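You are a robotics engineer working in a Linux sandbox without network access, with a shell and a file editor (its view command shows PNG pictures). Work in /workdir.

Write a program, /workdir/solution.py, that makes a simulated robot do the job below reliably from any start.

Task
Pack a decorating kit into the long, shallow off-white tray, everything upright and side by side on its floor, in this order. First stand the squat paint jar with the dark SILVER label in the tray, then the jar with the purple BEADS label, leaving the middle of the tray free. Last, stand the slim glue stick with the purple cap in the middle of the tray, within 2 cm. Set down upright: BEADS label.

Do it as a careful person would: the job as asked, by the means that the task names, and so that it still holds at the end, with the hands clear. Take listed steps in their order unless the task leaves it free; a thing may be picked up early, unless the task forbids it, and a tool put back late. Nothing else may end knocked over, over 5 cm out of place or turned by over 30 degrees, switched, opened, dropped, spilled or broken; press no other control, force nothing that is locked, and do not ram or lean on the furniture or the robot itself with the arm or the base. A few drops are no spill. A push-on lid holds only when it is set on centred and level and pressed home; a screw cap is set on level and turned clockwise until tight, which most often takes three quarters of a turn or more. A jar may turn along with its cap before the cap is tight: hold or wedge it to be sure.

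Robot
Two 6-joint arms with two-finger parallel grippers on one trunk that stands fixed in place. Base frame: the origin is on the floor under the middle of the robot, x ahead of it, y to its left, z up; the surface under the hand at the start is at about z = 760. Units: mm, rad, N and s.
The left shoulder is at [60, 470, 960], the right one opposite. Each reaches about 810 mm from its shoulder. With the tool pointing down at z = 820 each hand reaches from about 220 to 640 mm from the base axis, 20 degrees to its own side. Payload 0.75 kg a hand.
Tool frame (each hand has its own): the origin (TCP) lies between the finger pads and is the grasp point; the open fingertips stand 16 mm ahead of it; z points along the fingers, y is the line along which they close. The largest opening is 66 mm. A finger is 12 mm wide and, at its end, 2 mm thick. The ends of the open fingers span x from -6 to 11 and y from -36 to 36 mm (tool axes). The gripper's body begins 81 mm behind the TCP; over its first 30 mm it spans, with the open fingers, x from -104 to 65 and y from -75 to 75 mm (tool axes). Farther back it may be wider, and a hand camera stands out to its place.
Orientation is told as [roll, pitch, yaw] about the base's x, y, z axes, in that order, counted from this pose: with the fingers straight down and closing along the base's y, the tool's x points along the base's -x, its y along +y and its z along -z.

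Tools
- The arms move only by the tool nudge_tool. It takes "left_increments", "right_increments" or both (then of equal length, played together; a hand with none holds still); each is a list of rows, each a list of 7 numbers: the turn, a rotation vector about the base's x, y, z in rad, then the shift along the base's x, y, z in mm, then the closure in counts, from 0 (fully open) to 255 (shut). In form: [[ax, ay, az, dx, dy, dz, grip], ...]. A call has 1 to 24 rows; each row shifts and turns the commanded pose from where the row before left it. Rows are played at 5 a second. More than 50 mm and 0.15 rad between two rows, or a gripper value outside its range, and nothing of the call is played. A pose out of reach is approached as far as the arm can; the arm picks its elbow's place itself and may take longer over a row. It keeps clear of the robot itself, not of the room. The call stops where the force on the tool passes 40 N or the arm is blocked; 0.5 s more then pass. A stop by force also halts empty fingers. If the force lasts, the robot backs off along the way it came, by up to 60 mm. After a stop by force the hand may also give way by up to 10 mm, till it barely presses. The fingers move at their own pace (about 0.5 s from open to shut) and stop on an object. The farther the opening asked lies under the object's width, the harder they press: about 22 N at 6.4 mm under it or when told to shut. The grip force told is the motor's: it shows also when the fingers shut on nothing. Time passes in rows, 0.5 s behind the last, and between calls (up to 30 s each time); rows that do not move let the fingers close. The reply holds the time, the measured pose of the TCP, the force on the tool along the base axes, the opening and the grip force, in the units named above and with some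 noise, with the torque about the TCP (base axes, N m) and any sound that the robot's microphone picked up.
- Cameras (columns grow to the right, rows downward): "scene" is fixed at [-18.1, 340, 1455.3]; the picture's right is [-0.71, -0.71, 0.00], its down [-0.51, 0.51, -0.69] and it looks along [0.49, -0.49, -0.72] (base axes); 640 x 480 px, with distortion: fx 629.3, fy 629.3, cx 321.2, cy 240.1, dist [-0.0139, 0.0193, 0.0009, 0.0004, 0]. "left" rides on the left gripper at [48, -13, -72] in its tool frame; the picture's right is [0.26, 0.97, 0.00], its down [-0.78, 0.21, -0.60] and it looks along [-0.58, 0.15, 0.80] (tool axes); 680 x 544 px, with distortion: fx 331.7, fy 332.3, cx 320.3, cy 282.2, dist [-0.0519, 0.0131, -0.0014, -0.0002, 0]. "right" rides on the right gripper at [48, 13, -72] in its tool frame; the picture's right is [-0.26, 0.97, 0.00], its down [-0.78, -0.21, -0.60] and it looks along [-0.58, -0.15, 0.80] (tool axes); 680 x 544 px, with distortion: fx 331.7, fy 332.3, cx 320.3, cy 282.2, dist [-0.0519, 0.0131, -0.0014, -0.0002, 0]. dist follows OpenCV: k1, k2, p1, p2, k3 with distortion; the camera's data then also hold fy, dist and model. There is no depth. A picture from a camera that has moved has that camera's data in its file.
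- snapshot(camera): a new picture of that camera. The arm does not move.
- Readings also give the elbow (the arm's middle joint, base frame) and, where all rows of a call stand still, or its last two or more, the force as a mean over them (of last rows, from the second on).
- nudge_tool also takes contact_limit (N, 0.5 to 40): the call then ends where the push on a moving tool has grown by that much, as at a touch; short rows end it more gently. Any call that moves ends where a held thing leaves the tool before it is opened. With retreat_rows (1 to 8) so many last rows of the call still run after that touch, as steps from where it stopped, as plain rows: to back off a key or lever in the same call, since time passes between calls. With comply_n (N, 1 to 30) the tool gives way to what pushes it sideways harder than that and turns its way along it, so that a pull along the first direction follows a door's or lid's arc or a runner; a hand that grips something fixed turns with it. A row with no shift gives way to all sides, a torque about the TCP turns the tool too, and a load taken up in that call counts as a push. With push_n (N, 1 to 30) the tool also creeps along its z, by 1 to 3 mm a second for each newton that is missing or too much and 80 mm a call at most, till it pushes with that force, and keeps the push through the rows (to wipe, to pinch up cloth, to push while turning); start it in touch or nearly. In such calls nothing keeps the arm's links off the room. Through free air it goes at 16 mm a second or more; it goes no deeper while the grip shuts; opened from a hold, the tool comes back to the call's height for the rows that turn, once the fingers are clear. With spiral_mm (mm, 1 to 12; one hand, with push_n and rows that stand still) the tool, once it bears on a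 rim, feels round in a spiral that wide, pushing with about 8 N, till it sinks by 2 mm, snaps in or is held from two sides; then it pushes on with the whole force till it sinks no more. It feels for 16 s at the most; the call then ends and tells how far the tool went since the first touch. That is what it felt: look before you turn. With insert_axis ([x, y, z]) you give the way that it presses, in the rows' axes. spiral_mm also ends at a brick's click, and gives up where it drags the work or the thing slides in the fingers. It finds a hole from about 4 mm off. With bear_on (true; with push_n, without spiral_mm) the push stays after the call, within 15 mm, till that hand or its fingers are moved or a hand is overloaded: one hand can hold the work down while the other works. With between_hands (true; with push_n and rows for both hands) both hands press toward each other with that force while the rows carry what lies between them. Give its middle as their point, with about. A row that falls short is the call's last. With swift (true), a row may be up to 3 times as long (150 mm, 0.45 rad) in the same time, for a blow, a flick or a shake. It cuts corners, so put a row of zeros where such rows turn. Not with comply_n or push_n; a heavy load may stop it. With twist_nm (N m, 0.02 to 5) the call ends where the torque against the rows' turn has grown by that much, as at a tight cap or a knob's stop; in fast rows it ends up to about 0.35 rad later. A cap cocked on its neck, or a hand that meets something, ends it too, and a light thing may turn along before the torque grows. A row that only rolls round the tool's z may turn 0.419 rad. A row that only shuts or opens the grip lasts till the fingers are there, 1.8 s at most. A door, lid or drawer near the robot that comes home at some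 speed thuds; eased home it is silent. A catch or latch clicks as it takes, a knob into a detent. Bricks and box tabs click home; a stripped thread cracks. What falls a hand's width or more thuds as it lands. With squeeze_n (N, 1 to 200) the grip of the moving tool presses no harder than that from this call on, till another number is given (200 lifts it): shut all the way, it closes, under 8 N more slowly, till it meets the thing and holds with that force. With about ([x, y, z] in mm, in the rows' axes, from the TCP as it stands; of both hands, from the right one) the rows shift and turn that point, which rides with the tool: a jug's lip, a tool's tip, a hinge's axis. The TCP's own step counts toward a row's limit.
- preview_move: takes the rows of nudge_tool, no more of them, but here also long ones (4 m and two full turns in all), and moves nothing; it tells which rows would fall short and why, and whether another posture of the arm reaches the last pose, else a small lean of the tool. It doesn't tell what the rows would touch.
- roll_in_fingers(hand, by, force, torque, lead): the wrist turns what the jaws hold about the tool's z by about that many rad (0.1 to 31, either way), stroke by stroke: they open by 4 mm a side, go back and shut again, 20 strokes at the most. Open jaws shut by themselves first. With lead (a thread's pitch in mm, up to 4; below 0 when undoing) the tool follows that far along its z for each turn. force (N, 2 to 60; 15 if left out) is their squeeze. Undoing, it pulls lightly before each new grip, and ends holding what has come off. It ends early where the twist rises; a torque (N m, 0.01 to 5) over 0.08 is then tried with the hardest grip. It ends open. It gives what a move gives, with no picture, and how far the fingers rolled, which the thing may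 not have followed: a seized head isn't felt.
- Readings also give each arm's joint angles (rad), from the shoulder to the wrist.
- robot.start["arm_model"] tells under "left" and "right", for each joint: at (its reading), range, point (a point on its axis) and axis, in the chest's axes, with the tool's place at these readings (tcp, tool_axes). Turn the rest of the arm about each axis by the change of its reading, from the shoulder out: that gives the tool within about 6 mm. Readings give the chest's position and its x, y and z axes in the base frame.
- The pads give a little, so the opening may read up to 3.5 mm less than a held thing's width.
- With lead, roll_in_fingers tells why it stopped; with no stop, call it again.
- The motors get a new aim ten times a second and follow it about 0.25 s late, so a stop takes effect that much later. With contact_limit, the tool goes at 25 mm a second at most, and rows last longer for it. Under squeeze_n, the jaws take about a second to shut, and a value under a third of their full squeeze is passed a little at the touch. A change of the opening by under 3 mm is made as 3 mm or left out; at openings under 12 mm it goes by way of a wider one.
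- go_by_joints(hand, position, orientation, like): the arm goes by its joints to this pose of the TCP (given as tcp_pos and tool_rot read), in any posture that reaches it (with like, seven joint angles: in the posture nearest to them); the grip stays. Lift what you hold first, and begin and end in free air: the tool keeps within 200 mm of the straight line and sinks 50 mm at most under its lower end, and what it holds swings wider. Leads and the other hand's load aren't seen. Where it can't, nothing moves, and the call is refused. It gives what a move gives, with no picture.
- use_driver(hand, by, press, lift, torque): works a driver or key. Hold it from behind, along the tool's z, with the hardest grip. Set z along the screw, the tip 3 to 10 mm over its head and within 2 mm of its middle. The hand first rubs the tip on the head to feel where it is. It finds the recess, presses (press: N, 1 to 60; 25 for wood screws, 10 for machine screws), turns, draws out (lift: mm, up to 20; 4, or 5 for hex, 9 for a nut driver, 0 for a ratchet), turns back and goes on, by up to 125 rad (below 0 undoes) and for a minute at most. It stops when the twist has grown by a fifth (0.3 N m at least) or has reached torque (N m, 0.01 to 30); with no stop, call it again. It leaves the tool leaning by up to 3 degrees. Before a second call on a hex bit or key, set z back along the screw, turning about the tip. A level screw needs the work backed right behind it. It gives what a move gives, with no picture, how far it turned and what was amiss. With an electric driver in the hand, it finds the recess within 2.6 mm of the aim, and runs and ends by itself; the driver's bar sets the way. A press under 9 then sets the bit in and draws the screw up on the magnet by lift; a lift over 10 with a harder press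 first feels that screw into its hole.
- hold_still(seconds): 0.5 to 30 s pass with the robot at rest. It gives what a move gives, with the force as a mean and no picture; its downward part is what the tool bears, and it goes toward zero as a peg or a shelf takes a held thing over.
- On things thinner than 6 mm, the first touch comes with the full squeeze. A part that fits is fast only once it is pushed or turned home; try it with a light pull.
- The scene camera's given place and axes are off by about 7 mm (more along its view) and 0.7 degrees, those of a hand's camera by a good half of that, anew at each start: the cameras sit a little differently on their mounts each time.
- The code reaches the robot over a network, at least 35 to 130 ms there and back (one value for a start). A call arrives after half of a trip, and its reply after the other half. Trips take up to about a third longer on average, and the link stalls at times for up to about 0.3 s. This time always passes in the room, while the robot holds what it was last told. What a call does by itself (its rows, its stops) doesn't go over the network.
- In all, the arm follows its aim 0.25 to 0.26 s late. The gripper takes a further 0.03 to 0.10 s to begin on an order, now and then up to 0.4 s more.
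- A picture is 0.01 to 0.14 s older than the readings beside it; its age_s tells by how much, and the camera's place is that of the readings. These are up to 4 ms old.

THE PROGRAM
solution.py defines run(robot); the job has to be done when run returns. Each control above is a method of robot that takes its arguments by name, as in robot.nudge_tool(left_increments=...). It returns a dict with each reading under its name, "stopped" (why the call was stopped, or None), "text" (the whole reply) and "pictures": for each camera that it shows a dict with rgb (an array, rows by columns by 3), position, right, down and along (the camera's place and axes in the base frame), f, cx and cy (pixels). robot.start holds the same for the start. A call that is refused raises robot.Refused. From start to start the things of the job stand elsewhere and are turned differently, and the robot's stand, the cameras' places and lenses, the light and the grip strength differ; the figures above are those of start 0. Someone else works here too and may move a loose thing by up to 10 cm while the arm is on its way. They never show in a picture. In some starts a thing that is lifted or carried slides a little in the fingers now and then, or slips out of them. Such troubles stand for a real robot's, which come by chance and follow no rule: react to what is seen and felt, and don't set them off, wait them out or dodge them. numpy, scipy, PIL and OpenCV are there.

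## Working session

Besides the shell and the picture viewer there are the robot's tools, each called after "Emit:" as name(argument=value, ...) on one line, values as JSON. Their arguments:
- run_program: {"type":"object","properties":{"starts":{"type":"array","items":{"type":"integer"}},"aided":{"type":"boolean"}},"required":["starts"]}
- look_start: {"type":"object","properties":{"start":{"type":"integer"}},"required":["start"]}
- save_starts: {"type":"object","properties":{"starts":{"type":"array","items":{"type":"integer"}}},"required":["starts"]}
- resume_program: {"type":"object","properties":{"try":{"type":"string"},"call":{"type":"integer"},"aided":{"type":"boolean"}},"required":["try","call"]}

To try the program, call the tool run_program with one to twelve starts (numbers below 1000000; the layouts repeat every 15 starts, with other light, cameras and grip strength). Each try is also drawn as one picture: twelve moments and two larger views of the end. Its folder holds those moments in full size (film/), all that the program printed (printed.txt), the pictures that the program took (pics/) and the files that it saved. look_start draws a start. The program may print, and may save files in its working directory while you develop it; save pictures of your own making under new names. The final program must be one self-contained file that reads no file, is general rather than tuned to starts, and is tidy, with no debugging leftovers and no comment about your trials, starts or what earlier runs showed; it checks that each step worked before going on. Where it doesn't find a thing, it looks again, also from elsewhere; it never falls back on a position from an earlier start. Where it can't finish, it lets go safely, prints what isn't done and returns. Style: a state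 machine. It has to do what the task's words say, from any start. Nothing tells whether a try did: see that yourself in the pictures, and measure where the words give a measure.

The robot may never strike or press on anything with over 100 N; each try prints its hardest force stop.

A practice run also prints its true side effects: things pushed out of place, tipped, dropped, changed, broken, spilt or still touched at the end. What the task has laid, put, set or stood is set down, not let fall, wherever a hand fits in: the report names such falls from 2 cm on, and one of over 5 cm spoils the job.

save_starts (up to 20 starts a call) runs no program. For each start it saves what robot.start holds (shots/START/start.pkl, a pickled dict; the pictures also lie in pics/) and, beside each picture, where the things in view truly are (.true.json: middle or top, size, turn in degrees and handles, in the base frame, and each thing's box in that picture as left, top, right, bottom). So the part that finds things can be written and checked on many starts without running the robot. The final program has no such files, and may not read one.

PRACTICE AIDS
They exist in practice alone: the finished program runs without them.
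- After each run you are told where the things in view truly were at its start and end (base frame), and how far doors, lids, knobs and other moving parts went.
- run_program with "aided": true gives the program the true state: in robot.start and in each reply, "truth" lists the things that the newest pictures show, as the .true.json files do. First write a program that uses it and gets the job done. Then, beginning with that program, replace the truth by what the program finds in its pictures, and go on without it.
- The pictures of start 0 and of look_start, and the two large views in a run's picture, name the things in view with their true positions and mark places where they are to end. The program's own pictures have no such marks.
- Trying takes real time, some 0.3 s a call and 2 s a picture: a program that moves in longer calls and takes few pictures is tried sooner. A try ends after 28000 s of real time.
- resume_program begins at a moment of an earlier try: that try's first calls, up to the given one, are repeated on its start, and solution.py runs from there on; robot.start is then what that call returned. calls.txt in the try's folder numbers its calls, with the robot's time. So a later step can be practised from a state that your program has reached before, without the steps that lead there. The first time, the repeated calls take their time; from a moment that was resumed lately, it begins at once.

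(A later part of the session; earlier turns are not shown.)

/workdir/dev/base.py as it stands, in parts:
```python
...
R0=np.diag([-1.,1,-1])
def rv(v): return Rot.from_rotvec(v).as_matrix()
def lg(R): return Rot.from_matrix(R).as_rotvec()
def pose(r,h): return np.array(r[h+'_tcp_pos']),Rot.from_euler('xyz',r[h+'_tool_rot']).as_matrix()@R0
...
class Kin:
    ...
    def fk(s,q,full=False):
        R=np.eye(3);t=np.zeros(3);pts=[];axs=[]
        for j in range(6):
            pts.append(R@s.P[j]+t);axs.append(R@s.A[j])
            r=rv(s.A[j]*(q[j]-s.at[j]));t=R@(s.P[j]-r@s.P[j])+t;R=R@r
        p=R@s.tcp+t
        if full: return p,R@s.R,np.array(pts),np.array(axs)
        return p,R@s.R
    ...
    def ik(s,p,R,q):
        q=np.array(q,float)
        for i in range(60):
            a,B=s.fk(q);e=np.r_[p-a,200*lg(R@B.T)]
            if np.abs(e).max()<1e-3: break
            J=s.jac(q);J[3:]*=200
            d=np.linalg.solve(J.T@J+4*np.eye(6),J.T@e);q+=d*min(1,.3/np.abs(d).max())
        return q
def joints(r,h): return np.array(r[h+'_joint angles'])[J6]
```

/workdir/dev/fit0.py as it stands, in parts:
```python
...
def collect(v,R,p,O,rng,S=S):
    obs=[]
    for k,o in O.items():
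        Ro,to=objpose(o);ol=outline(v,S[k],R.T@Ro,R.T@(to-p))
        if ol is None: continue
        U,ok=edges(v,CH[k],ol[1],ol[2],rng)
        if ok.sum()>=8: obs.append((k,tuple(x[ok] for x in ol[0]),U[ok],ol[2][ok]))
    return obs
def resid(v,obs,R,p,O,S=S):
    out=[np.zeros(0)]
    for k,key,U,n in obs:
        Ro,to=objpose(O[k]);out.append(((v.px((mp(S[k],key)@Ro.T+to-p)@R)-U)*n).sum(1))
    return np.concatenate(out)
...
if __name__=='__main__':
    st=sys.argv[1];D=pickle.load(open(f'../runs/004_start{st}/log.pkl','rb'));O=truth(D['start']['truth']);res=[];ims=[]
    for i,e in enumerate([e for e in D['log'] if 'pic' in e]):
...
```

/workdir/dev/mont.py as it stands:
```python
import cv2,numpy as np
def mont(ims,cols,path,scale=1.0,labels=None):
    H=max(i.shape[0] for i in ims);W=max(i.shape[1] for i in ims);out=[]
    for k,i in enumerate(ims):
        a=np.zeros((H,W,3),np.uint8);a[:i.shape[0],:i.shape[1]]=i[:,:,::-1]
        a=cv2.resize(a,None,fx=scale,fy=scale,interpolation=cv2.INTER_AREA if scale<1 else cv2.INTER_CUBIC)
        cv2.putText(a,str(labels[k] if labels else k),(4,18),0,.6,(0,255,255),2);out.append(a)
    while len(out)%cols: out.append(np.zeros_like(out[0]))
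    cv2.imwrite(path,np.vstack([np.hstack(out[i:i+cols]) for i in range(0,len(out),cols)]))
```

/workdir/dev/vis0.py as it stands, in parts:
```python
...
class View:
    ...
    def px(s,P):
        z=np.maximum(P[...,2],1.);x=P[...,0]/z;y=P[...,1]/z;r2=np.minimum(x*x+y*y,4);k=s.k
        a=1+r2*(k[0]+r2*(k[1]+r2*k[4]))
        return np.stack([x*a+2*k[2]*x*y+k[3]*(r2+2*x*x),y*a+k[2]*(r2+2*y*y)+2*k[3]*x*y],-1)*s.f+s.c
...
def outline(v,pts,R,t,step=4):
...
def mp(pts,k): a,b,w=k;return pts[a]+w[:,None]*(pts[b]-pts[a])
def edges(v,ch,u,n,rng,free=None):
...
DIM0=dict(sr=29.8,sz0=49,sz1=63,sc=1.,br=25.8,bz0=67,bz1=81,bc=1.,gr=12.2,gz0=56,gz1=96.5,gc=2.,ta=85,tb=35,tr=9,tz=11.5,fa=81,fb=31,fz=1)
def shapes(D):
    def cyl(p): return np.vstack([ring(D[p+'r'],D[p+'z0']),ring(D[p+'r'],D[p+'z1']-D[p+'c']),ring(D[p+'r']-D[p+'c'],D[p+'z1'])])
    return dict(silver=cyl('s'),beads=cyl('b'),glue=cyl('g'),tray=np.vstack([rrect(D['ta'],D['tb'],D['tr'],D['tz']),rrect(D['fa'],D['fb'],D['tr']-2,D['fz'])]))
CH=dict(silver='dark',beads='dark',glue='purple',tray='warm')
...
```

View /tmp/m.png

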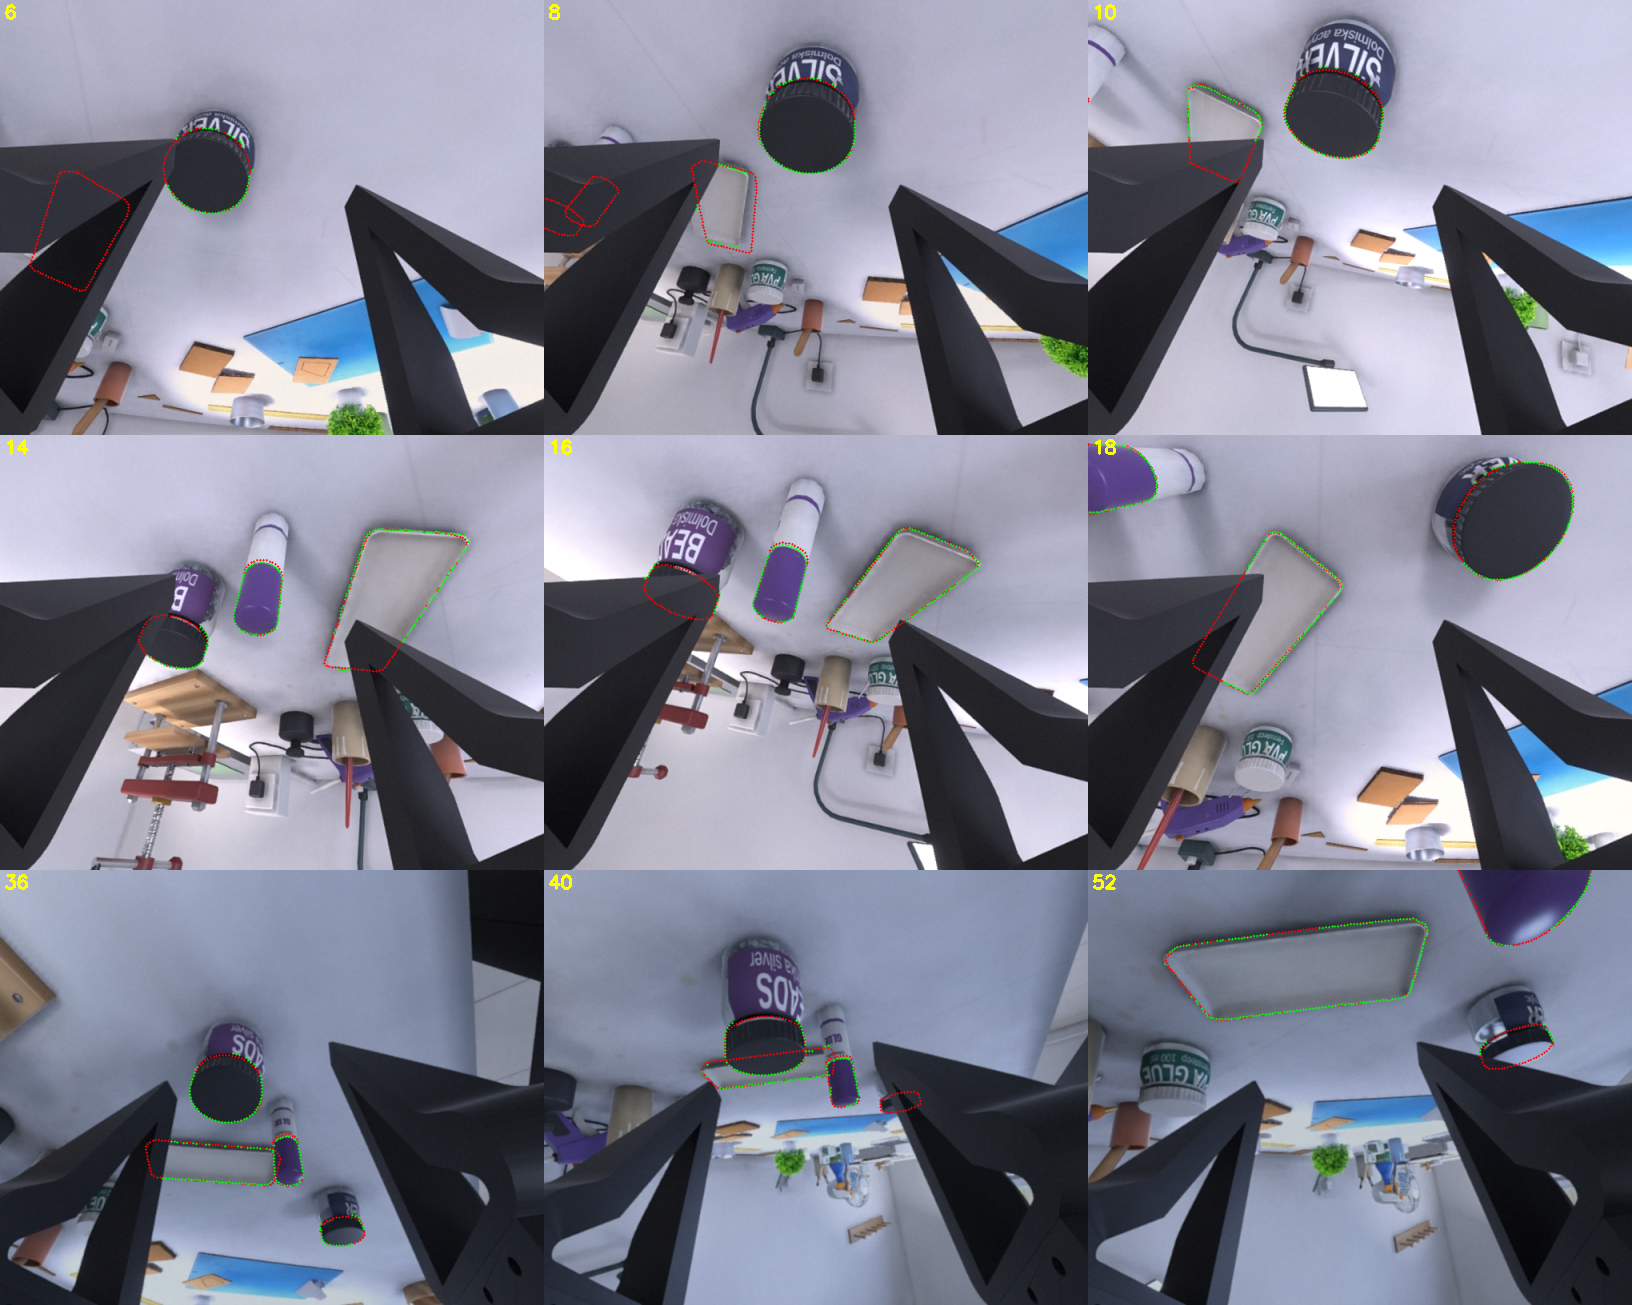

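```bash
cd /workdir/dev; cat > ba.py <<'E'
from fit0 import *
import scipy.sparse as sp
sets=[pickle.load(open(f'/tmp/fit{s}.pkl','rb')) for s in(0,3,9)]
keys=['sr','sz0','sc','br','bz0','bc','gr','gz0','gz1','gc','ta','tb','tr','tz','fa','fb','fz','sz1','bz1']
pri=np.array([2,3,1,2,3,1,2,5,1,2,2,2,3,.7,4,4,1,.4,.4])
D=dict(DIM0);fr=[]
for si,(res,O,st) in enumerate(sets):
    for r in res:
        if r['e']['r'][r['e']['h']+'_finger_gap']<60: continue
        fr.append(dict(si=si,v=View(r['e']['pic']),R=r['R'],p=r['p'],e=r['e']))
Os=[{k:o.copy() for k,o in s[1].items()} for s in sets];O0=[s[1] for s in sets]
def vis(f): # drop lids at grazing angles
    O={}
    for k,o in Os[f['si']].items():
        if k in('silver','beads'):
            d=f['p']-np.r_[o[:2],830]
            if d[2]/np.linalg.norm(d)<.38: continue
        O[k]=o
    return O
for it,rng in enumerate((6,4,3,2,2,2)):
    S=shapes(D);nk=len(keys);ng=nk+15;H=np.zeros((ng,ng));g=np.zeros(ng);back=[];allr={k:[] for k in CH}
    Sd=[shapes({**D,k:D[k]+.01}) for k in keys]
    for f in fr:
        v=f['v'];O=vis(f);obs=collect(v,f['R'],f['p'],O,rng,S);f['obs']=obs;r=resid(v,obs,f['R'],f['p'],O,S)
        for ob in obs: allr[ob[0]]+=list(resid(v,[ob],f['R'],f['p'],O,S))
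        Jc=np.array([(resid(v,obs,rv(d[3:]/200)@f['R'],f['p']+d[:3],O,S)-r)/.01 for d in np.eye(6)*.01]).T
        Jg=np.zeros((len(r),ng))
        for i,s_ in enumerate(Sd): Jg[:,i]=(resid(v,obs,f['R'],f['p'],O,s_)-r)/.01
        for i,(k,j) in enumerate([('glue',0),('glue',1),('tray',0),('tray',1),('tray',2)]):
            O2={a:b.copy() for a,b in O.items()};O2[k][j]+=.01/(100 if j==2 else 1);Jg[:,nk+5*f['si']+i]=(resid(v,obs,f['R'],f['p'],O2,S)-r)/.01
        w=1/(1+(r/max(.6,rng/4))**2)
        A=Jc.T@(w[:,None]*Jc)+np.eye(6)*.01;B=Jc.T@(w[:,None]*Jg);b=Jc.T@(w*r)+.01*np.r_[f['p']-v.p,200*lg(f['R']@v.R.T)];Ai=np.linalg.inv(A);f['A']=A
        H+=Jg.T@(w[:,None]*Jg)-B.T@Ai@B;g+=Jg.T@(w*r)-B.T@Ai@b;back.append((Ai,B,b))
    x=np.r_[[D[k]-DIM0[k] for k in keys],np.concatenate([np.r_[(Os[s]['glue']-O0[s]['glue'])[:2],(Os[s]['tray']-O0[s]['tray'])*[1,1,100]] for s in range(3)])]
    W=10/np.r_[pri,[.3,.3,.3,.3,.5]*3]**2
    d=-np.linalg.solve(H+np.diag(W),g+W*x)
    for i,k in enumerate(keys): D[k]+=d[i]
    for s in range(3): Os[s]['glue'][:2]+=d[nk+5*s:nk+5*s+2];Os[s]['tray']+=d[nk+5*s+2:nk+5*s+5]/[1,1,100]
    for f,(Ai,B,b) in zip(fr,back):
        c=-Ai@(b+B@d);f['p']=f['p']+c[:3];f['R']=rv(c[3:]/200)@f['R']
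print({k:round(float(1.48*np.median(np.abs(r))),2) for k,r in allr.items()})
print({k:round(float(D[k]),2) for k in keys});print(x[nk:])
pickle.dump(([{k:v for k,v in f.items() if k!='v'} for f in fr],D,Os,[s[2] for s in sets]),open('/tmp/ba.pkl','wb'))
E
time python3 ba.py
cat > ba2.py <<'E'
from base import *
fr,D,Os,sts=pickle.load(open('/tmp/ba.pkl','rb'))
np.set_printoptions(precision=2)
def camR(p): return Rot.from_matrix(np.column_stack([p['right'],p['down'],p['along']])).as_matrix()
for si in range(3):
  for h in('left','right'):
    K=Kin(sts[si],h);F=[f for f in fr if f['si']==si and f['e']['h']==h];rows=[]
    for f in F:
        e=f['e'];q=joints(e['r'],h);p,R,pts,axs=K.fk(q,True);qc=K.ik(e['cp'],e['cR'],q);cp=np.array(e['pic']['position']);cR=camR(e['pic'])
        y=np.r_[f['p']-cp,200*lg(f['R']@cR.T)]
        Jq=np.vstack([np.cross(axs,cp-pts).T,200*axs.T])*np.pi/180
        Jm=np.block([[R,np.zeros((3,3))],[np.zeros((3,3)),R*200*np.pi/180]])
        m=[(pts[2]+pts[1])/2,(pts[2]+pts[4])/2,pts[4]+(p-pts[4])*.4];ms=[.8,.9,.8]
        tau=np.array([sum(ms[k]*np.cross(m[k]-pts[j],[0,0,-9.81e-3])@axs[j] for k in range(3) if k>=[0,0,1,2,2,3][j]) for j in range(6)])
        C=np.linalg.inv(f['A'])*4+np.diag([.2,.2,.2,.2,.2,.2])**2
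        rows.append((y,Jq,Jm,tau,qc-q,np.linalg.inv(np.linalg.cholesky(C)),np.sqrt(np.diag(C)).max(),q))
    print(si,h,'mean raw err',np.mean([r[0] for r in rows if r[6]<2.5],0)/[1,1,1,3.49,3.49,3.49])
    for name,feat in (('off',lambda r:[r[1],r[2]]),('sag',lambda r:[r[1],r[2],(r[1]*r[3])[:,[1,2,4]]]),('sag+lash',lambda r:[r[1],r[2],(r[1]*r[3])[:,[1,2,4]],r[1]*np.clip(r[4]/.003,-1,1)])):
        A=np.vstack([r[5]@np.hstack(feat(r)) for r in rows]);b=np.concatenate([r[5]@r[0] for r in rows]);w=np.ones(len(b))
        for it in range(10):
            x=np.linalg.solve(A.T@(w[:,None]*A)+np.eye(A.shape[1])*.05,A.T@(w*b));w=1/(1+((A@x-b)/2)**2)
        e=np.array([r[0]-np.hstack(feat(r))@x for r in rows if r[6]<2.5])
        print('  ',name,len(e),'rms',np.sqrt((e**2).mean(0)),'chi',np.median(np.abs(A@x-b)).round(2)*1.5, ('\n      q',x[:6],'m',x[6:12],'sag',x[12:15],'lash',x[15:]) if name=='sag+lash' else '')
E
python3 ba2.py | sed 's/array//g'
```

```text
{'silver': 0.23, 'beads': 0.22, 'glue': 0.28, 'tray': 0.24}
{'sr': 29.69, 'sz0': 46.37, 'sc': 0.62, 'br': 25.81, 'bz0': 63.01, 'bc': 0.98, 'gr': 12.1, 'gz0': 59.31, 'gz1': 96.59, 'gc': 2.03, 'ta': 85.32, 'tb': 35.39, 'tr': 9.18, 'tz': 10.77, 'fa': 80.46, 'fb': 31.1, 'fz': 1.91, 'sz1': 63.28, 'bz1': 80.95}
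[ 0.105 -0.155 -0.101 -0.069  0.046  0.092 -0.031 -0.05  -0.134 -0.593 -0.006  0.07   0.002 -0.196  0.359]
0 left mean raw err [ 5.05  3.71 -2.61  0.02  1.25  1.31]
   off 22 rms [1.56 2.52 1.9  2.23 0.53 1.98] chi 0.915 
   sag 22 rms [1.52 2.54 1.92 2.19 0.44 1.99] chi 0.735 
   sag+lash 22 rms [1.52 2.53 1.89 2.18 0.43 1.97] chi 0.72 ('\n      q', ([-0.67,  0.45,  0.55,  0.91,  0.92, -0.91]), 'm', ([-1.47,  2.61,  2.12,  0.4 , -0.22, -1.02]), 'sag', ([-0.01, -0.22, -0.28]), 'lash', ([-0.02, -0.01, -0.02, -0.01, -0.02,  0.06]))
0 right mean raw err [ 2.64 -4.52 -0.73 -2.28 -0.84  0.23]
   off 23 rms [0.72 1.03 0.91 0.32 0.48 0.48] chi 1.125 
   sag 23 rms [0.69 1.09 0.5  0.34 0.45 0.58] chi 1.0050000000000001 
   sag+lash 23 rms [0.68 1.07 0.5  0.35 0.4  0.6 ] chi 0.81 ('\n      q', ([ 0.55,  1.64, -0.41, -2.85,  1.43, -0.21]), 'm', ([ 1.71, -2.11, -4.15,  0.25, -0.18,  1.63]), 'sag', ([-0.07, -0.21,  0.06]), 'lash', ([-0.14, -0.  , -0.01, -0.17, -0.07,  0.  ]))
1 left mean raw err [10.85  5.64 -5.4   1.2   1.73 -2.77]
   off 22 rms [2.64 1.3  2.31 1.44 2.7  0.77] chi 1.6800000000000002 
   sag 22 rms [2.49 1.38 2.05 1.37 2.5  0.72] chi 1.26 
   sag+lash 22 rms [2.51 1.38 2.08 1.38 2.54 0.72] chi 1.275 ('\n      q', ([-0.88,  1.74, -1.45,  2.08,  2.53, -4.01]), 'm', ([-4.06,  5.26,  3.83,  0.51,  0.13,  1.13]), 'sag', ([-0.09,  0.04, -0.72]), 'lash', ([-0.03, -0.  ,  0.01, -0.11,  0.02,  0.01]))
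1 right mean raw err [ 9.37 -3.68 -2.02 -2.08  1.4   1.81]
   off 14 rms [0.71 1.01 0.71 0.55 0.63 0.44] chi 0.9450000000000001 
   sag 14 rms [0.7  1.01 0.37 0.44 0.65 0.48] chi 0.8250000000000001 
   sag+lash 14 rms [0.63 1.   0.35 0.58 0.6  0.48] chi 0.795 ('\n      q', ([-0.32,  1.  , -0.86, -0.35,  2.47, -2.26]), 'm', ([-4.19, -4.28,  2.35, -0.32,  0.33,  0.19]), 'sag', ([-0.03, -0.06,  0.37]), 'lash', ([-0.13, -0.01, -0.03, -0.27, -0.05,  0.06]))
2 left mean raw err [ -1.24 -11.03  -0.56  -1.4    0.06   3.84]
   off 10 rms [0.53 1.   0.74 0.62 0.32 0.33] chi 1.155 
   sag 10 rms [0.46 1.07 0.39 0.67 0.42 0.3 ] chi 0.8999999999999999 
   sag+lash 10 rms [0.46 1.05 0.39 0.64 0.43 0.3 ] chi 0.885 ('\n      q', ([ 0.65, -1.14,  0.8 , -0.78, -1.61,  3.17]), 'm', ([-5.56, -2.12,  4.28,  0.4 ,  0.29, -1.93]), 'sag', ([ 0.05, -0.  ,  0.55]), 'lash', ([-0.  ,  0.  , -0.02,  0.07,  0.02,  0.01]))
2 right mean raw err [-8.41 -3.38 -2.17 -0.35 -2.05  3.27]
   off 24 rms [2.99 0.83 0.96 0.76 2.84 3.75] chi 0.8699999999999999 
   sag 24 rms [2.98 0.8  0.96 0.73 2.84 3.75] chi 0.8250000000000001 
   sag+lash 24 rms [2.99 0.8  0.95 0.73 2.85 3.75] chi 0.75 ('\n      q', ([ 0.48, -0.04, -0.3 , -0.98, -0.99, -0.2 ]), 'm', ([10.  ,  3.51, -1.71,  0.02, -0.24, -2.31]), 'sag', ([-0.01,  0.14, -0.04]), 'lash', ([ 0.11,  0.01,  0.01,  0.13,  0.01, -0.01]))
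real	0m11.750s
user	0m9.210s
sys	0m1.366s
```

Emit:
save_starts(starts=[20,21,22,23,24,25,26,27,28,29,30,31,32,33,34,35,36,37,38,39])

```text
shots/20: start.pkl, pics/000_scene.true.json, pics/000_right.true.json, pics/000_left.true.json
shots/21: start.pkl, pics/000_scene.true.json, pics/000_right.true.json, pics/000_left.true.json
shots/22: start.pkl, pics/000_scene.true.json, pics/000_right.true.json, pics/000_left.true.json
shots/23: start.pkl, pics/000_scene.true.json, pics/000_right.true.json, pics/000_left.true.json
shots/24: start.pkl, pics/000_scene.true.json, pics/000_right.true.json, pics/000_left.true.json
shots/25: start.pkl, pics/000_scene.true.json, pics/000_right.true.json, pics/000_left.true.json
shots/26: start.pkl, pics/000_scene.true.json, pics/000_right.true.json, pics/000_left.true.json
shots/27: start.pkl, pics/000_scene.true.json, pics/000_right.true.json, pics/000_left.true.json
shots/28: start.pkl, pics/000_scene.true.json, pics/000_right.true.json, pics/000_left.true.json
shots/29: start.pkl, pics/000_scene.true.json, pics/000_right.true.json, pics/000_left.true.json
shots/30: start.pkl, pics/000_scene.true.json, pics/000_right.true.json, pics/000_left.true.json
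shots/31: start.pkl, pics/000_scene.true.json, pics/000_right.true.json, pics/000_left.true.json
shots/32: start.pkl, pics/000_scene.true.json, pics/000_right.true.json, pics/000_left.true.json
shots/33: start.pkl, pics/000_scene.true.json, pics/000_right.true.json, pics/000_left.true.json
shots/34: start.pkl, pics/000_scene.true.json, pics/000_right.true.json, pics/000_left.true.json
shots/35: start.pkl, pics/000_scene.true.json, pics/000_right.true.json, pics/000_left.true.json
shots/36: start.pkl, pics/000_scene.true.json, pics/000_right.true.json, pics/000_left.true.json
shots/37: start.pkl, pics/000_scene.true.json, pics/000_right.true.json, pics/000_left.true.json
shots/38: start.pkl, pics/000_scene.true.json, pics/000_right.true.json, pics/000_left.true.json
shots/39: start.pkl, pics/000_scene.true.json, pics/000_right.true.json, pics/000_left.true.json
```

```bash
cd /workdir/dev
python3 -c "
from vis0 import *
from mont import *
L=[e for e in pickle.load(open('../runs/004_start9/log.pkl','rb'))['log'] if 'pic' in e]
ims=[]
for i in (9,38,0,30):
    e=L[i];v=View(e['pic']);p,R=pose(e['r'],e['h']);im=(255*(v.rgb/255.)**.55).astype(np.uint8);g=e['r'][e['h']+'_finger_gap']/2
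    for s in(-1,1):
        for X in ([6,s*g,16],[-6,s*g,16],[6,s*(g+2),16],[0,s*g,0]):
            cv2.circle(im,tuple(v.px((R@np.array(X)+p-v.p)@v.R).astype(int)),2,(255,0,0),-1)
    ims.append(im)
mont(ims,2,'/tmp/m.png',1.1)"
```

```text
(no output)
```

View /tmp/m.png

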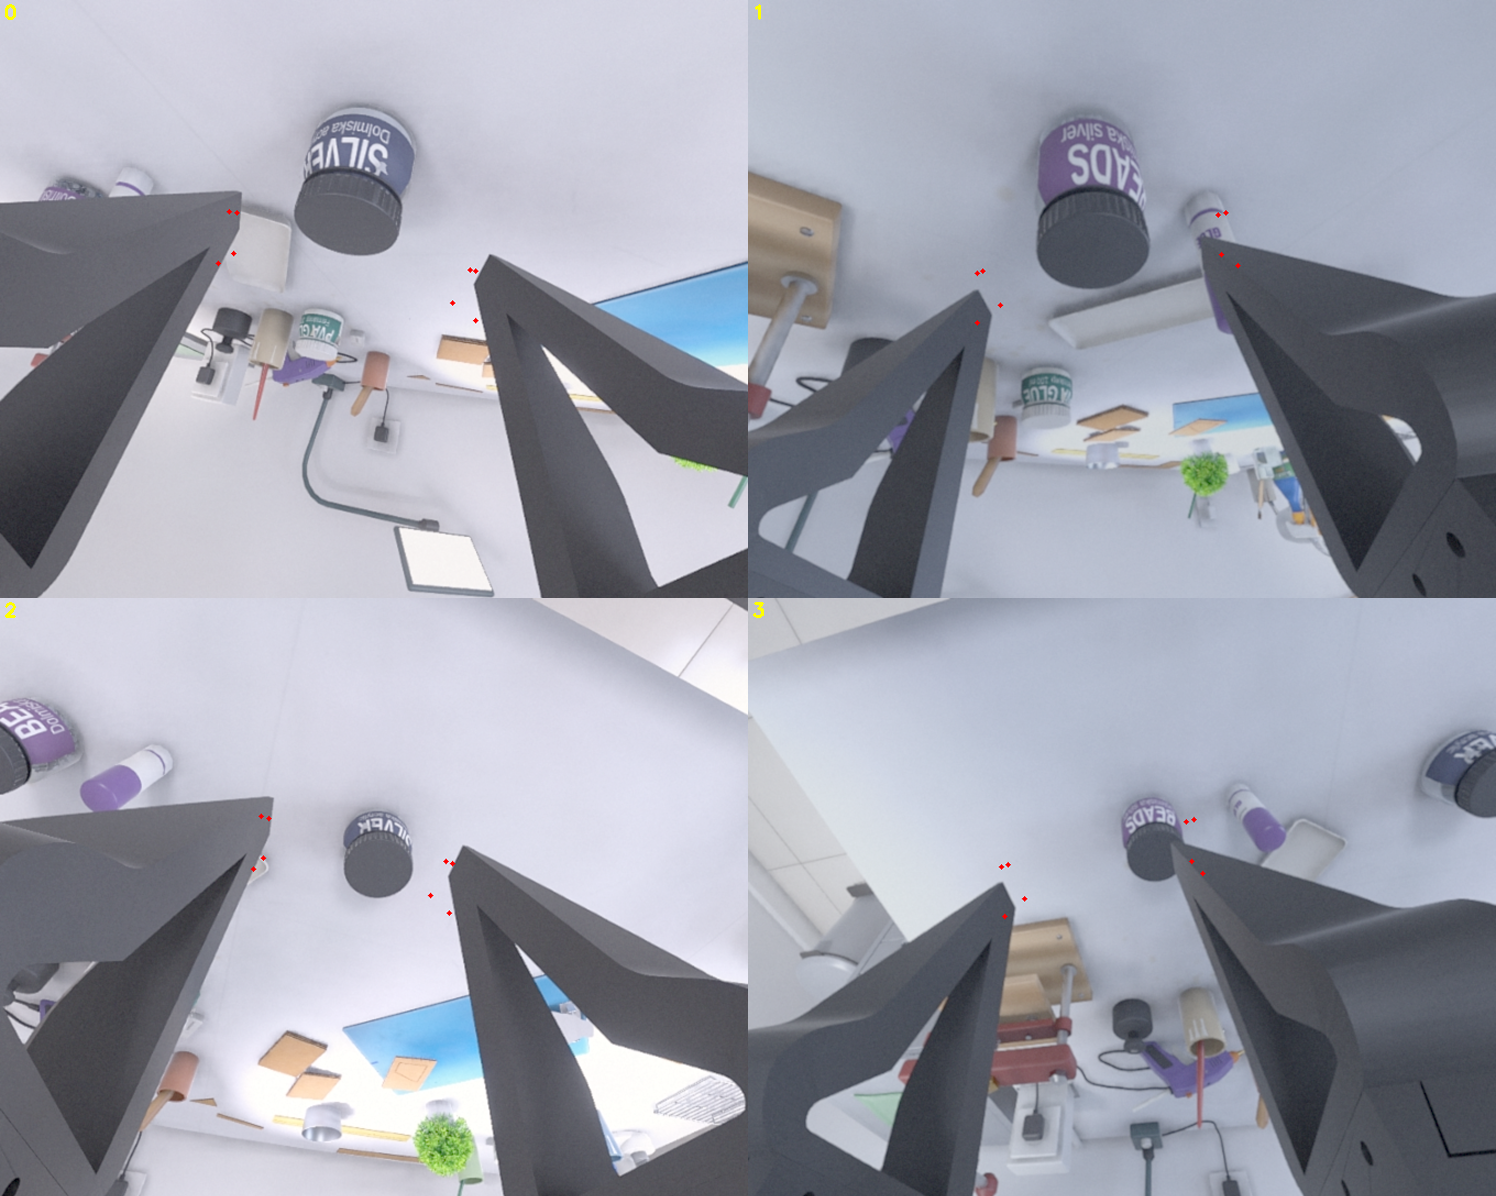

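```bash
cd /workdir/dev; cat > fing.py <<'E'
from vis0 import *
from scipy.optimize import least_squares
from mont import mont
F0=dict(x0=-5.,x1=6.5,t0=2.,b0=-13.,b1=14.,c0=-13.,c1=14.,t1=20.,y0=0.,y1=0.,z=16.)
def wedge(F,side,gap):
    zb=-22
    P=np.array([[F['x0'],F['y0'],F['z']],[F['x1'],F['y0'],F['z']],[F['x0'],F['t0'],F['z']],[F['x1'],F['t0'],F['z']],[F['b0'],F['y1'],zb],[F['b1'],F['y1'],zb],[F['c0'],F['t1'],zb],[F['c1'],F['t1'],zb]])
    P[:,1]=side*(P[:,1]+gap/2);return P
G=[]
for i in range(40):
    s=pickle.load(open(f'../shots/{i}/start.pkl','rb'))
    for h in('left','right'): G.append([(s['pictures'][h],s,h)])
for st in(0,3,9):
    L=[e for e in pickle.load(open(f'../runs/004_start{st}/log.pkl','rb'))['log'] if 'pic' in e]
    for k,h in enumerate(('left','right')): G[2*st+k]+=[(L[i+29*k]['pic'],L[i+29*k]['r'],h) for i in(0,1,2,9,21)]
M=[]
for g in G:
    v=View(g[0][0]);p,R=pose(g[0][1],g[0][2]);Rc=R.T@v.R;pc=R.T@(v.p-p)
    M.append(dict(V=[(View(a),b[h+'_finger_gap']) for a,b,h in g],R0=Rc,p0=pc,x=np.zeros(6),h=g[0][2]))
for h in('left','right'): print(h,np.mean([m['p0'] for m in M if m['h']==h],0),np.std([m['p0'] for m in M if m['h']==h],0),np.mean([lg(m['R0']) for m in M if m['h']==h],0))
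def ol(m,v,gap,side,F,x):
    R=rv(x[3:]/200)@m['R0'];p=m['p0']+x[:3];P=wedge(F,side,gap);key,u,n=outline(v,P,R.T,-R.T@p);k=(key[0]<4)|(key[1]<4)
    return tuple(a[k] for a in key),u[k],n[k]
def col(m,F,rng):
    o=[]
    for v,gap in m['V']:
        for side in(-1,1):
            key,u,n=ol(m,v,gap,side,F,m['x']);U,ok=edges(v,'dark',u,n,rng);o.append((v,gap,side,tuple(a[ok] for a in key),U[ok],n[ok]))
    return o
def res(m,o,F,x):
    R=rv(x[3:]/200)@m['R0'];p=m['p0']+x[:3]
    return np.concatenate([((v.px((mp(wedge(F,side,gap),key)-p)@R)-U)*n).sum(1) for v,gap,side,key,U,n in o])
F=dict(F0);keys=list(F);W6=np.diag([1/16]*3+[1/1.5]*3)
for it,rng in enumerate((30,20,14,10,8,6,4,3,3,3,2,2)):
    nk=len(keys);H=np.zeros((nk,nk));g=np.zeros(nk);back=[];ar=[]
    for m in M:
        o=col(m,F,rng);x=m['x'];r=res(m,o,F,x);ar+=list(r);m['n']=(np.abs(r)<.7).sum();m['o']=o
        Jc=np.array([(res(m,o,F,x+d)-r)/.01 for d in np.eye(6)*.01]).T;Jg=np.array([(res(m,o,{**F,k:F[k]+.01},x)-r)/.01 for k in keys]).T
        w=1/(1+(r/max(.5,rng/4))**2)
        A=Jc.T@(w[:,None]*Jc)+W6;B=Jc.T@(w[:,None]*Jg);b=Jc.T@(w*r)+W6@x;Ai=np.linalg.inv(A);m['C']=Ai
        H+=Jg.T@(w[:,None]*Jg)-B.T@Ai@B;g+=Jg.T@(w*r)-B.T@Ai@b;back.append((Ai,B,b))
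    Wp=np.array([.1]*8+[100,.1,100]);d=-np.linalg.solve(H+np.diag(Wp),g+Wp*np.array([F[k]-F0[k] for k in keys]))
    for i,k in enumerate(keys): F[k]+=d[i]
    for m,(Ai,B,b) in zip(M,back): m['x']=m['x']-Ai@(b+B@d)
print(np.median(np.abs(ar))*1.48,{k:round(float(v),2) for k,v in F.items()})
X=np.array([m['x'] for m in M]);print(X[::2].mean(0),X[1::2].mean(0),X.std(0),np.abs(X).max(0));print(sorted(int(m['n']) for m in M)[:12]);print(X[[0,1,6,7,18,19]]);print(np.sqrt(np.diag(M[2]['C'])))
ims=[]
for m in [M[19],M[18]]+sorted(M,key=lambda m:m['n'])[:2]:
    v,gap=m['V'][0];im=(255*(v.rgb/255.)**.55).astype(np.uint8)
    for side in(-1,1):
        for u in ol(m,v,gap,side,F,m['x'])[1]: cv2.circle(im,tuple(np.round(u).astype(int)),1,(255,0,0),-1)
    ims.append(im)
mont(ims,4,'/tmp/m.png',.7)
E
time python3 fing.py
```

```text
left [ 48.277 -13.364 -73.992] [0.291 0.153 0.309] [-0.544 -0.418  1.264]
right [ 48.499  12.878 -73.291] [0.202 0.146 0.219] [-0.448 -0.583  1.759]
0.0910544008016552 {'x0': -1.36, 'x1': 8.59, 't0': 1.89, 'b0': -14.85, 'b1': 14.0, 'c0': -13.0, 'c1': 16.24, 't1': 18.23, 'y0': 0.08, 'y1': 3.75, 'z': 15.95}
[-0.527 -0.043  1.089 -0.038  0.036 -0.296] [0.281 0.312 0.758 0.031 0.004 0.109] [3.591 2.322 4.19  0.781 0.837 0.842] [ 9.667  5.457 11.027  2.248  1.928  1.908]
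[121, 128, 130, 132, 132, 133, 136, 138, 139, 140, 140, 141]
[[-0.448  3.039  3.588  1.408 -0.861  0.295]
 [ 3.304 -2.704 -3.013  0.914 -0.95   0.304]
 [-3.192  1.395  7.809  0.353  1.394  0.349]
 [-3.25  -2.41   1.496 -0.055  1.153 -0.402]
 [-4.589 -0.046  2.345  1.219  0.669  1.512]
 [ 8.206  5.093 -2.362 -0.016  0.475  0.104]]
[0.176 0.362 0.198 0.601 0.461 0.365]
real	0m8.750s
user	0m7.692s
sys	0m0.760s
```

View /tmp/m.png

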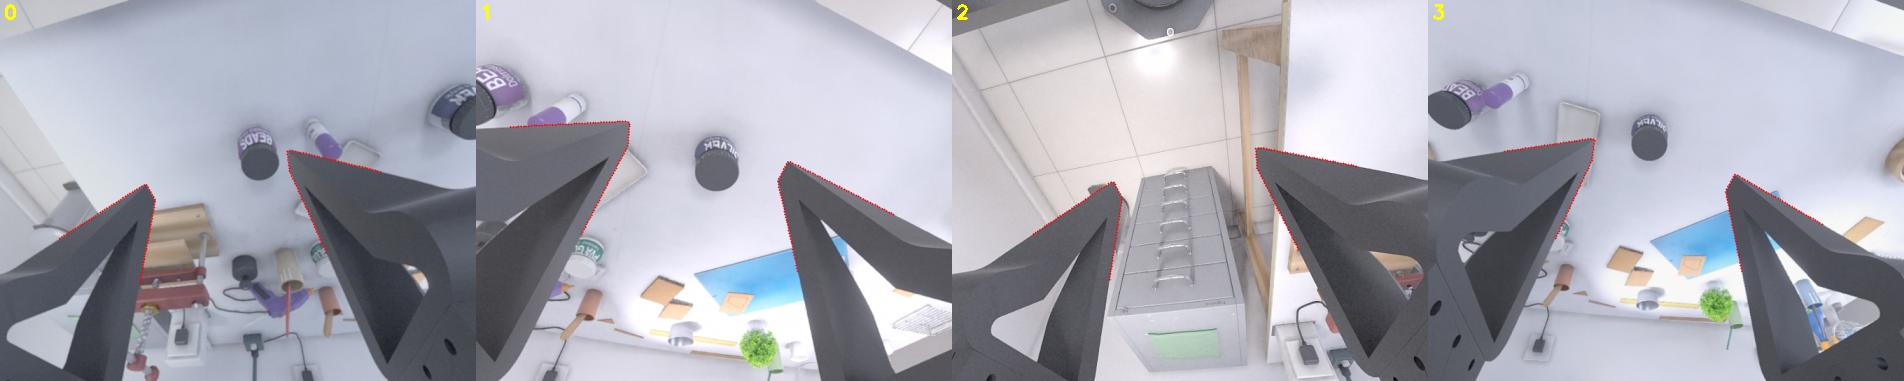

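```bash
cd /workdir/dev
cat > fr.py <<'E'
from base import *
import matplotlib; matplotlib.use('Agg'); import matplotlib.pyplot as plt
fig,ax=plt.subplots(3,6,figsize=(19,9))
for si,st in enumerate((0,3,9)):
  D=pickle.load(open(f'../runs/004_start{st}/log.pkl','rb'))
  for h in('left','right'):
    K=Kin(D['start'],h);q0=joints(D['start'],h);cc=[]
    for e in D['log']:
        if e['h']!=h: continue
        q=joints(e['r'],h);qc=K.ik(e['cp'],e['cR'],q);p,R,pts,axs=K.fk(q,True)
        m=[(pts[2]+pts[1])/2,(pts[2]+pts[4])/2,pts[4]+(p-pts[4])*.4];ms=[.8,.9,.8]
        tau=np.array([sum(ms[k]*np.cross(m[k]-pts[j],[0,0,-9.81e-3])@axs[j] for k in range(3) if k>=[0,0,1,2,2,3][j]) for j in range(6)])
        for j in range(6):
            x=tau[j] if j in(1,2,4) else q[j]-q0[j]
            ax[si,j].plot(x,1000*(qc-q)[j],'o' if h=='left' else 'x',c='r' if q[j]-q0[j]>.002 else 'b' if q[j]-q0[j]<-.002 else 'g',ms=4);ax[si,j].grid(True)
        q0=q
        if 'pic' in e:
            p,R=pose(e['r'],h);cc.append(np.r_[R.T@(e['pic']['position']-p),K.fk(q)[0]-p])
    print(np.mean(cc,0),np.std(cc,0))
plt.tight_layout();plt.savefig('/tmp/m.png',dpi=85)
E
python3 fr.py
```

```text
Traceback (most recent call last):
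  File "/workdir/dev/fr.py", line 2, in <module>
    import matplotlib; matplotlib.use('Agg'); import matplotlib.pyplot as plt
    ^^^^^^^^^^^^^^^^^
ModuleNotFoundError: No module named 'matplotlib'
```

View /tmp/m.png

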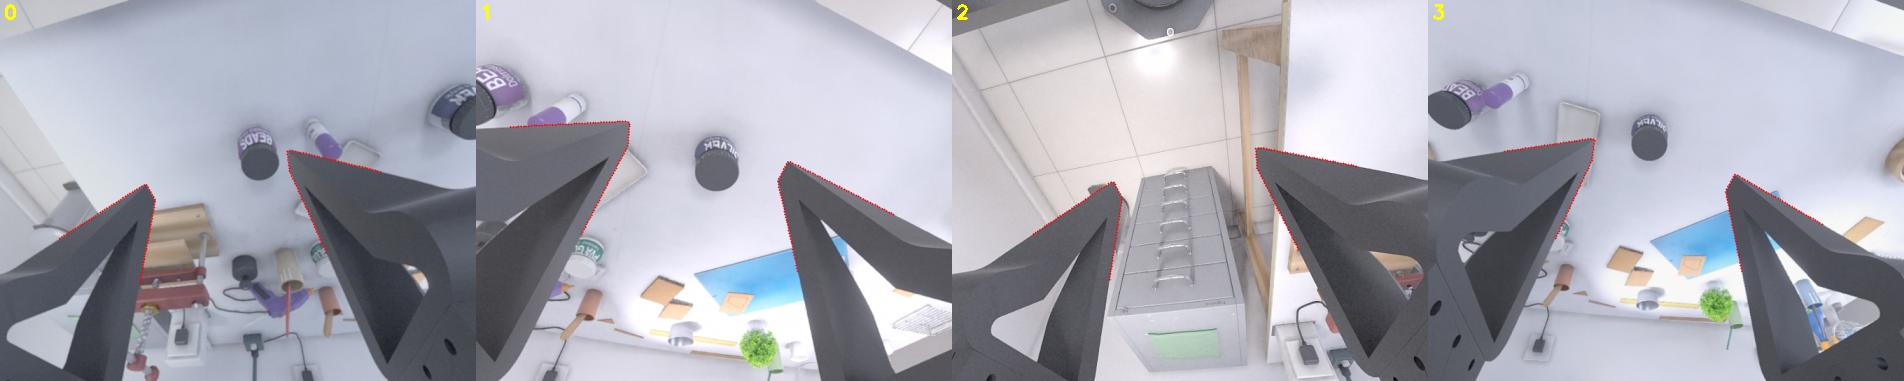

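```bash
cd /workdir/dev; cat > fr.py <<'E'
from base import *
np.set_printoptions(precision=1)
for si,st in enumerate((0,3,9)):
  D=pickle.load(open(f'../runs/004_start{st}/log.pkl','rb'))
  for h in('left','right'):
    K=Kin(D['start'],h);q0=joints(D['start'],h);cc=[];rows=[]
    for e in D['log']:
        if e['h']!=h: continue
        q=joints(e['r'],h);qc=K.ik(e['cp'],e['cR'],q);p,R,pts,axs=K.fk(q,True)
        rows.append((q-q0,1000*(qc-q),q));q0=q
        if 'pic' in e:
            p,R=pose(e['r'],h);cc.append(np.r_[R.T@(e['pic']['position']-p),K.fk(q)[0]-p])
    print(st,h,np.mean(cc,0),np.std(cc,0))
    d=np.array([r[0] for r in rows]);E=np.array([r[1] for r in rows])
    for s in(1,-1): print('   ',s,' '.join('%6.1f+-%4.1f'%(np.median(E[s*d[:,j]>.004,j]),E[s*d[:,j]>.004,j].std()) if (s*d[:,j]>.004).any() else '     -      ' for j in range(6)))
    if si==2 and h=='left':
        for r in rows[5:]: print(np.round(r[0]*1000).astype(int),np.round(r[1]).astype(int),np.round(r[2][1:3],2).tolist())
E
python3 fr.py
```

```text
0 left [ 48.4 -13.4 -74.1  -0.1  -0.1  -0.1] [0.1 0.2 0.2 0.3 0.3 0.3]
    1    4.0+- 3.1   12.0+- 6.8   -2.4+- 8.3  -14.0+-15.2   13.5+- 6.9   15.2+-11.5
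    -1    1.2+- 3.7  -19.4+-10.8  -21.2+- 8.4  -17.2+-10.3   -5.4+-11.0   13.5+-17.5
0 right [ 48.5  12.8 -73.3   0.1  -0.1   0. ] [0.2 0.1 0.1 0.3 0.2 0.3]
    1   11.5+- 4.4   10.7+- 5.0    8.7+- 9.7  -29.3+-19.1  -19.2+- 9.3   16.2+- 9.9
    -1    5.4+- 2.6  -21.1+- 7.4   -8.4+- 5.2  -21.0+-12.7  -21.3+-13.1   20.2+-23.1
3 left [ 48.3 -13.4 -74.    0.   -0.   -0.1] [0.2 0.2 0.2 0.2 0.3 0.3]
    1    9.4+- 2.0   15.7+- 4.6   -2.9+- 8.9  -25.9+-20.6   18.4+-10.0   32.4+-11.7
    -1    3.7+- 2.6  -20.6+-12.6  -24.4+- 6.0  -29.4+- 8.4   -7.3+-13.0   26.4+-24.4
3 right [ 48.5  12.8 -73.3  -0.1  -0.1   0.1] [0.2 0.1 0.2 0.3 0.3 0.3]
    1   10.2+- 4.5   10.2+- 4.4    3.0+- 5.9  -33.0+-20.5  -11.3+- 8.4   27.5+-13.4
    -1    6.9+- 2.7  -16.1+- 8.7  -15.3+- 7.3  -22.0+-13.4  -17.1+-11.2   29.1+-22.9
9 left [ 48.3 -13.4 -74.1   0.1  -0.1   0.1] [0.2 0.1 0.2 0.3 0.3 0.4]
    1    6.6+- 3.4   14.6+- 4.5   -2.4+- 7.3  -17.8+-20.7    9.5+- 6.4   28.1+-10.8
    -1    4.7+- 4.0  -23.8+- 7.6  -21.2+- 5.8  -22.9+- 8.1   -5.8+-10.2   21.1+-23.0
[-253  -18  253   12 -222 -899] [  7 -25  11 -14 -10   6] [0.22, 1.65]
[   1   14  103   -4 -157  494] [  6  18   3 -10  -6  12] [0.23, 1.75]
[  -75  -164   232   196  -277 -1084] [ 13 -22  12 -26 -27  26] [0.07, 1.98]
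[  67   59   13 -171 -196  557] [ 14  18  -6 -35 -14  39] [0.13, 2.0]
[   0 -225  403   56 -408  -59] [ 14  -8   6 -91 -19  99] [-0.1, 2.4]
[ 116  129 -135 -765   85 1078] [ 10  24 -13 -32   9  41] [0.03, 2.26]
[  173   617 -1333   686  1220  -982] [  9   8 -11 -12  -1   2] [0.65, 0.93]
[   4   54   58   -5 -131  497] [  5  17 -15  -7  12   5] [0.7, 0.99]
[  -49  -175   336   162  -370 -1016] [  7 -32   3 -22 -14  18] [0.53, 1.33]
[  44   40  -12 -138 -143  491] [ 10  14 -19 -31  -7  30] [0.57, 1.31]
[   0 -246  536   20 -515  -25] [ 10 -22   1 -51 -16  55] [0.32, 1.85]
[  78  105 -173 -463   91  728] [  8  19 -27 -17  21  20] [0.43, 1.68]
[-258  223 -748  429 1065 -679] [  5   7  -8 -17   2   6] [0.65, 0.93]
[   0   60   54  -10 -115  496] [ 5 10 -8 -7 -1 10] [0.71, 0.98]
[ -44    0   14  148 -236 -979] [  6 -23  -1 -18 -23  13] [0.71, 1.0]
[  42   57  -35 -132 -143  467] [  7  12 -21 -23   3  22] [0.77, 0.96]
[   0 -300  665   12 -581  -15] [  7 -29  -1 -35  -9  37] [0.47, 1.63]
[  68  112 -210 -368  120  610] [  7  15 -24 -24  11  30] [0.58, 1.42]
[  2   0 -22  10  39 -12] [  5  -6 -21 -16   8  20] [0.58, 1.4]
[  0   0   6 -12 -32  14] [  5  15  -8 -22   4  28] [0.58, 1.4]
[  0  22  11 -18 -31  23] [  5  15  -4 -23   0  29] [0.6, 1.41]
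[  0   2   2  14  24 -18] [  5  -9 -21 -18  11  23] [0.6, 1.41]
[-18  12 -60  30  19 -43] [  1  13 -23 -18  10  18] [0.61, 1.35]
[ 18  -1  44 -26 -10  38] [  5 -20  -5 -22   2  28] [0.61, 1.4]
[ 21 -21  56 -30 -16  47] [  6 -32  -4 -23   2  30] [0.59, 1.45]
[-16  -2 -40  25   9 -40] [  0   3 -21 -17   9  21] [0.59, 1.41]
[-24   0  45   7 -26 -19] [  2 -32  -6 -20   3  24] [0.59, 1.46]
[ 17  -2 -44  -2  24  12] [  7   5 -22 -22  11  28] [0.59, 1.42]
[ 21  26 -62  -4  33  16] [  6  15 -25 -20  11  25] [0.61, 1.35]
[-16   0  43   2 -24 -12] [  2 -21  -3 -20   2  24] [0.61, 1.4]
[  27 -654  330  339  860  256] [ -1 -17  13  -1  -4   3] [-0.04, 1.73]
9 right [ 48.6  12.9 -73.3   0.    0.1   0. ] [0.2 0.2 0.2 0.3 0.3 0.4]
    1    8.6+- 2.0    7.1+- 5.6    9.1+- 7.0  -25.0+-13.3  -17.4+- 8.1   21.3+- 9.7
    -1    5.2+- 1.7  -27.2+-11.5   -7.0+- 6.6  -20.5+-10.1  -20.3+- 9.5   19.5+-17.2
```

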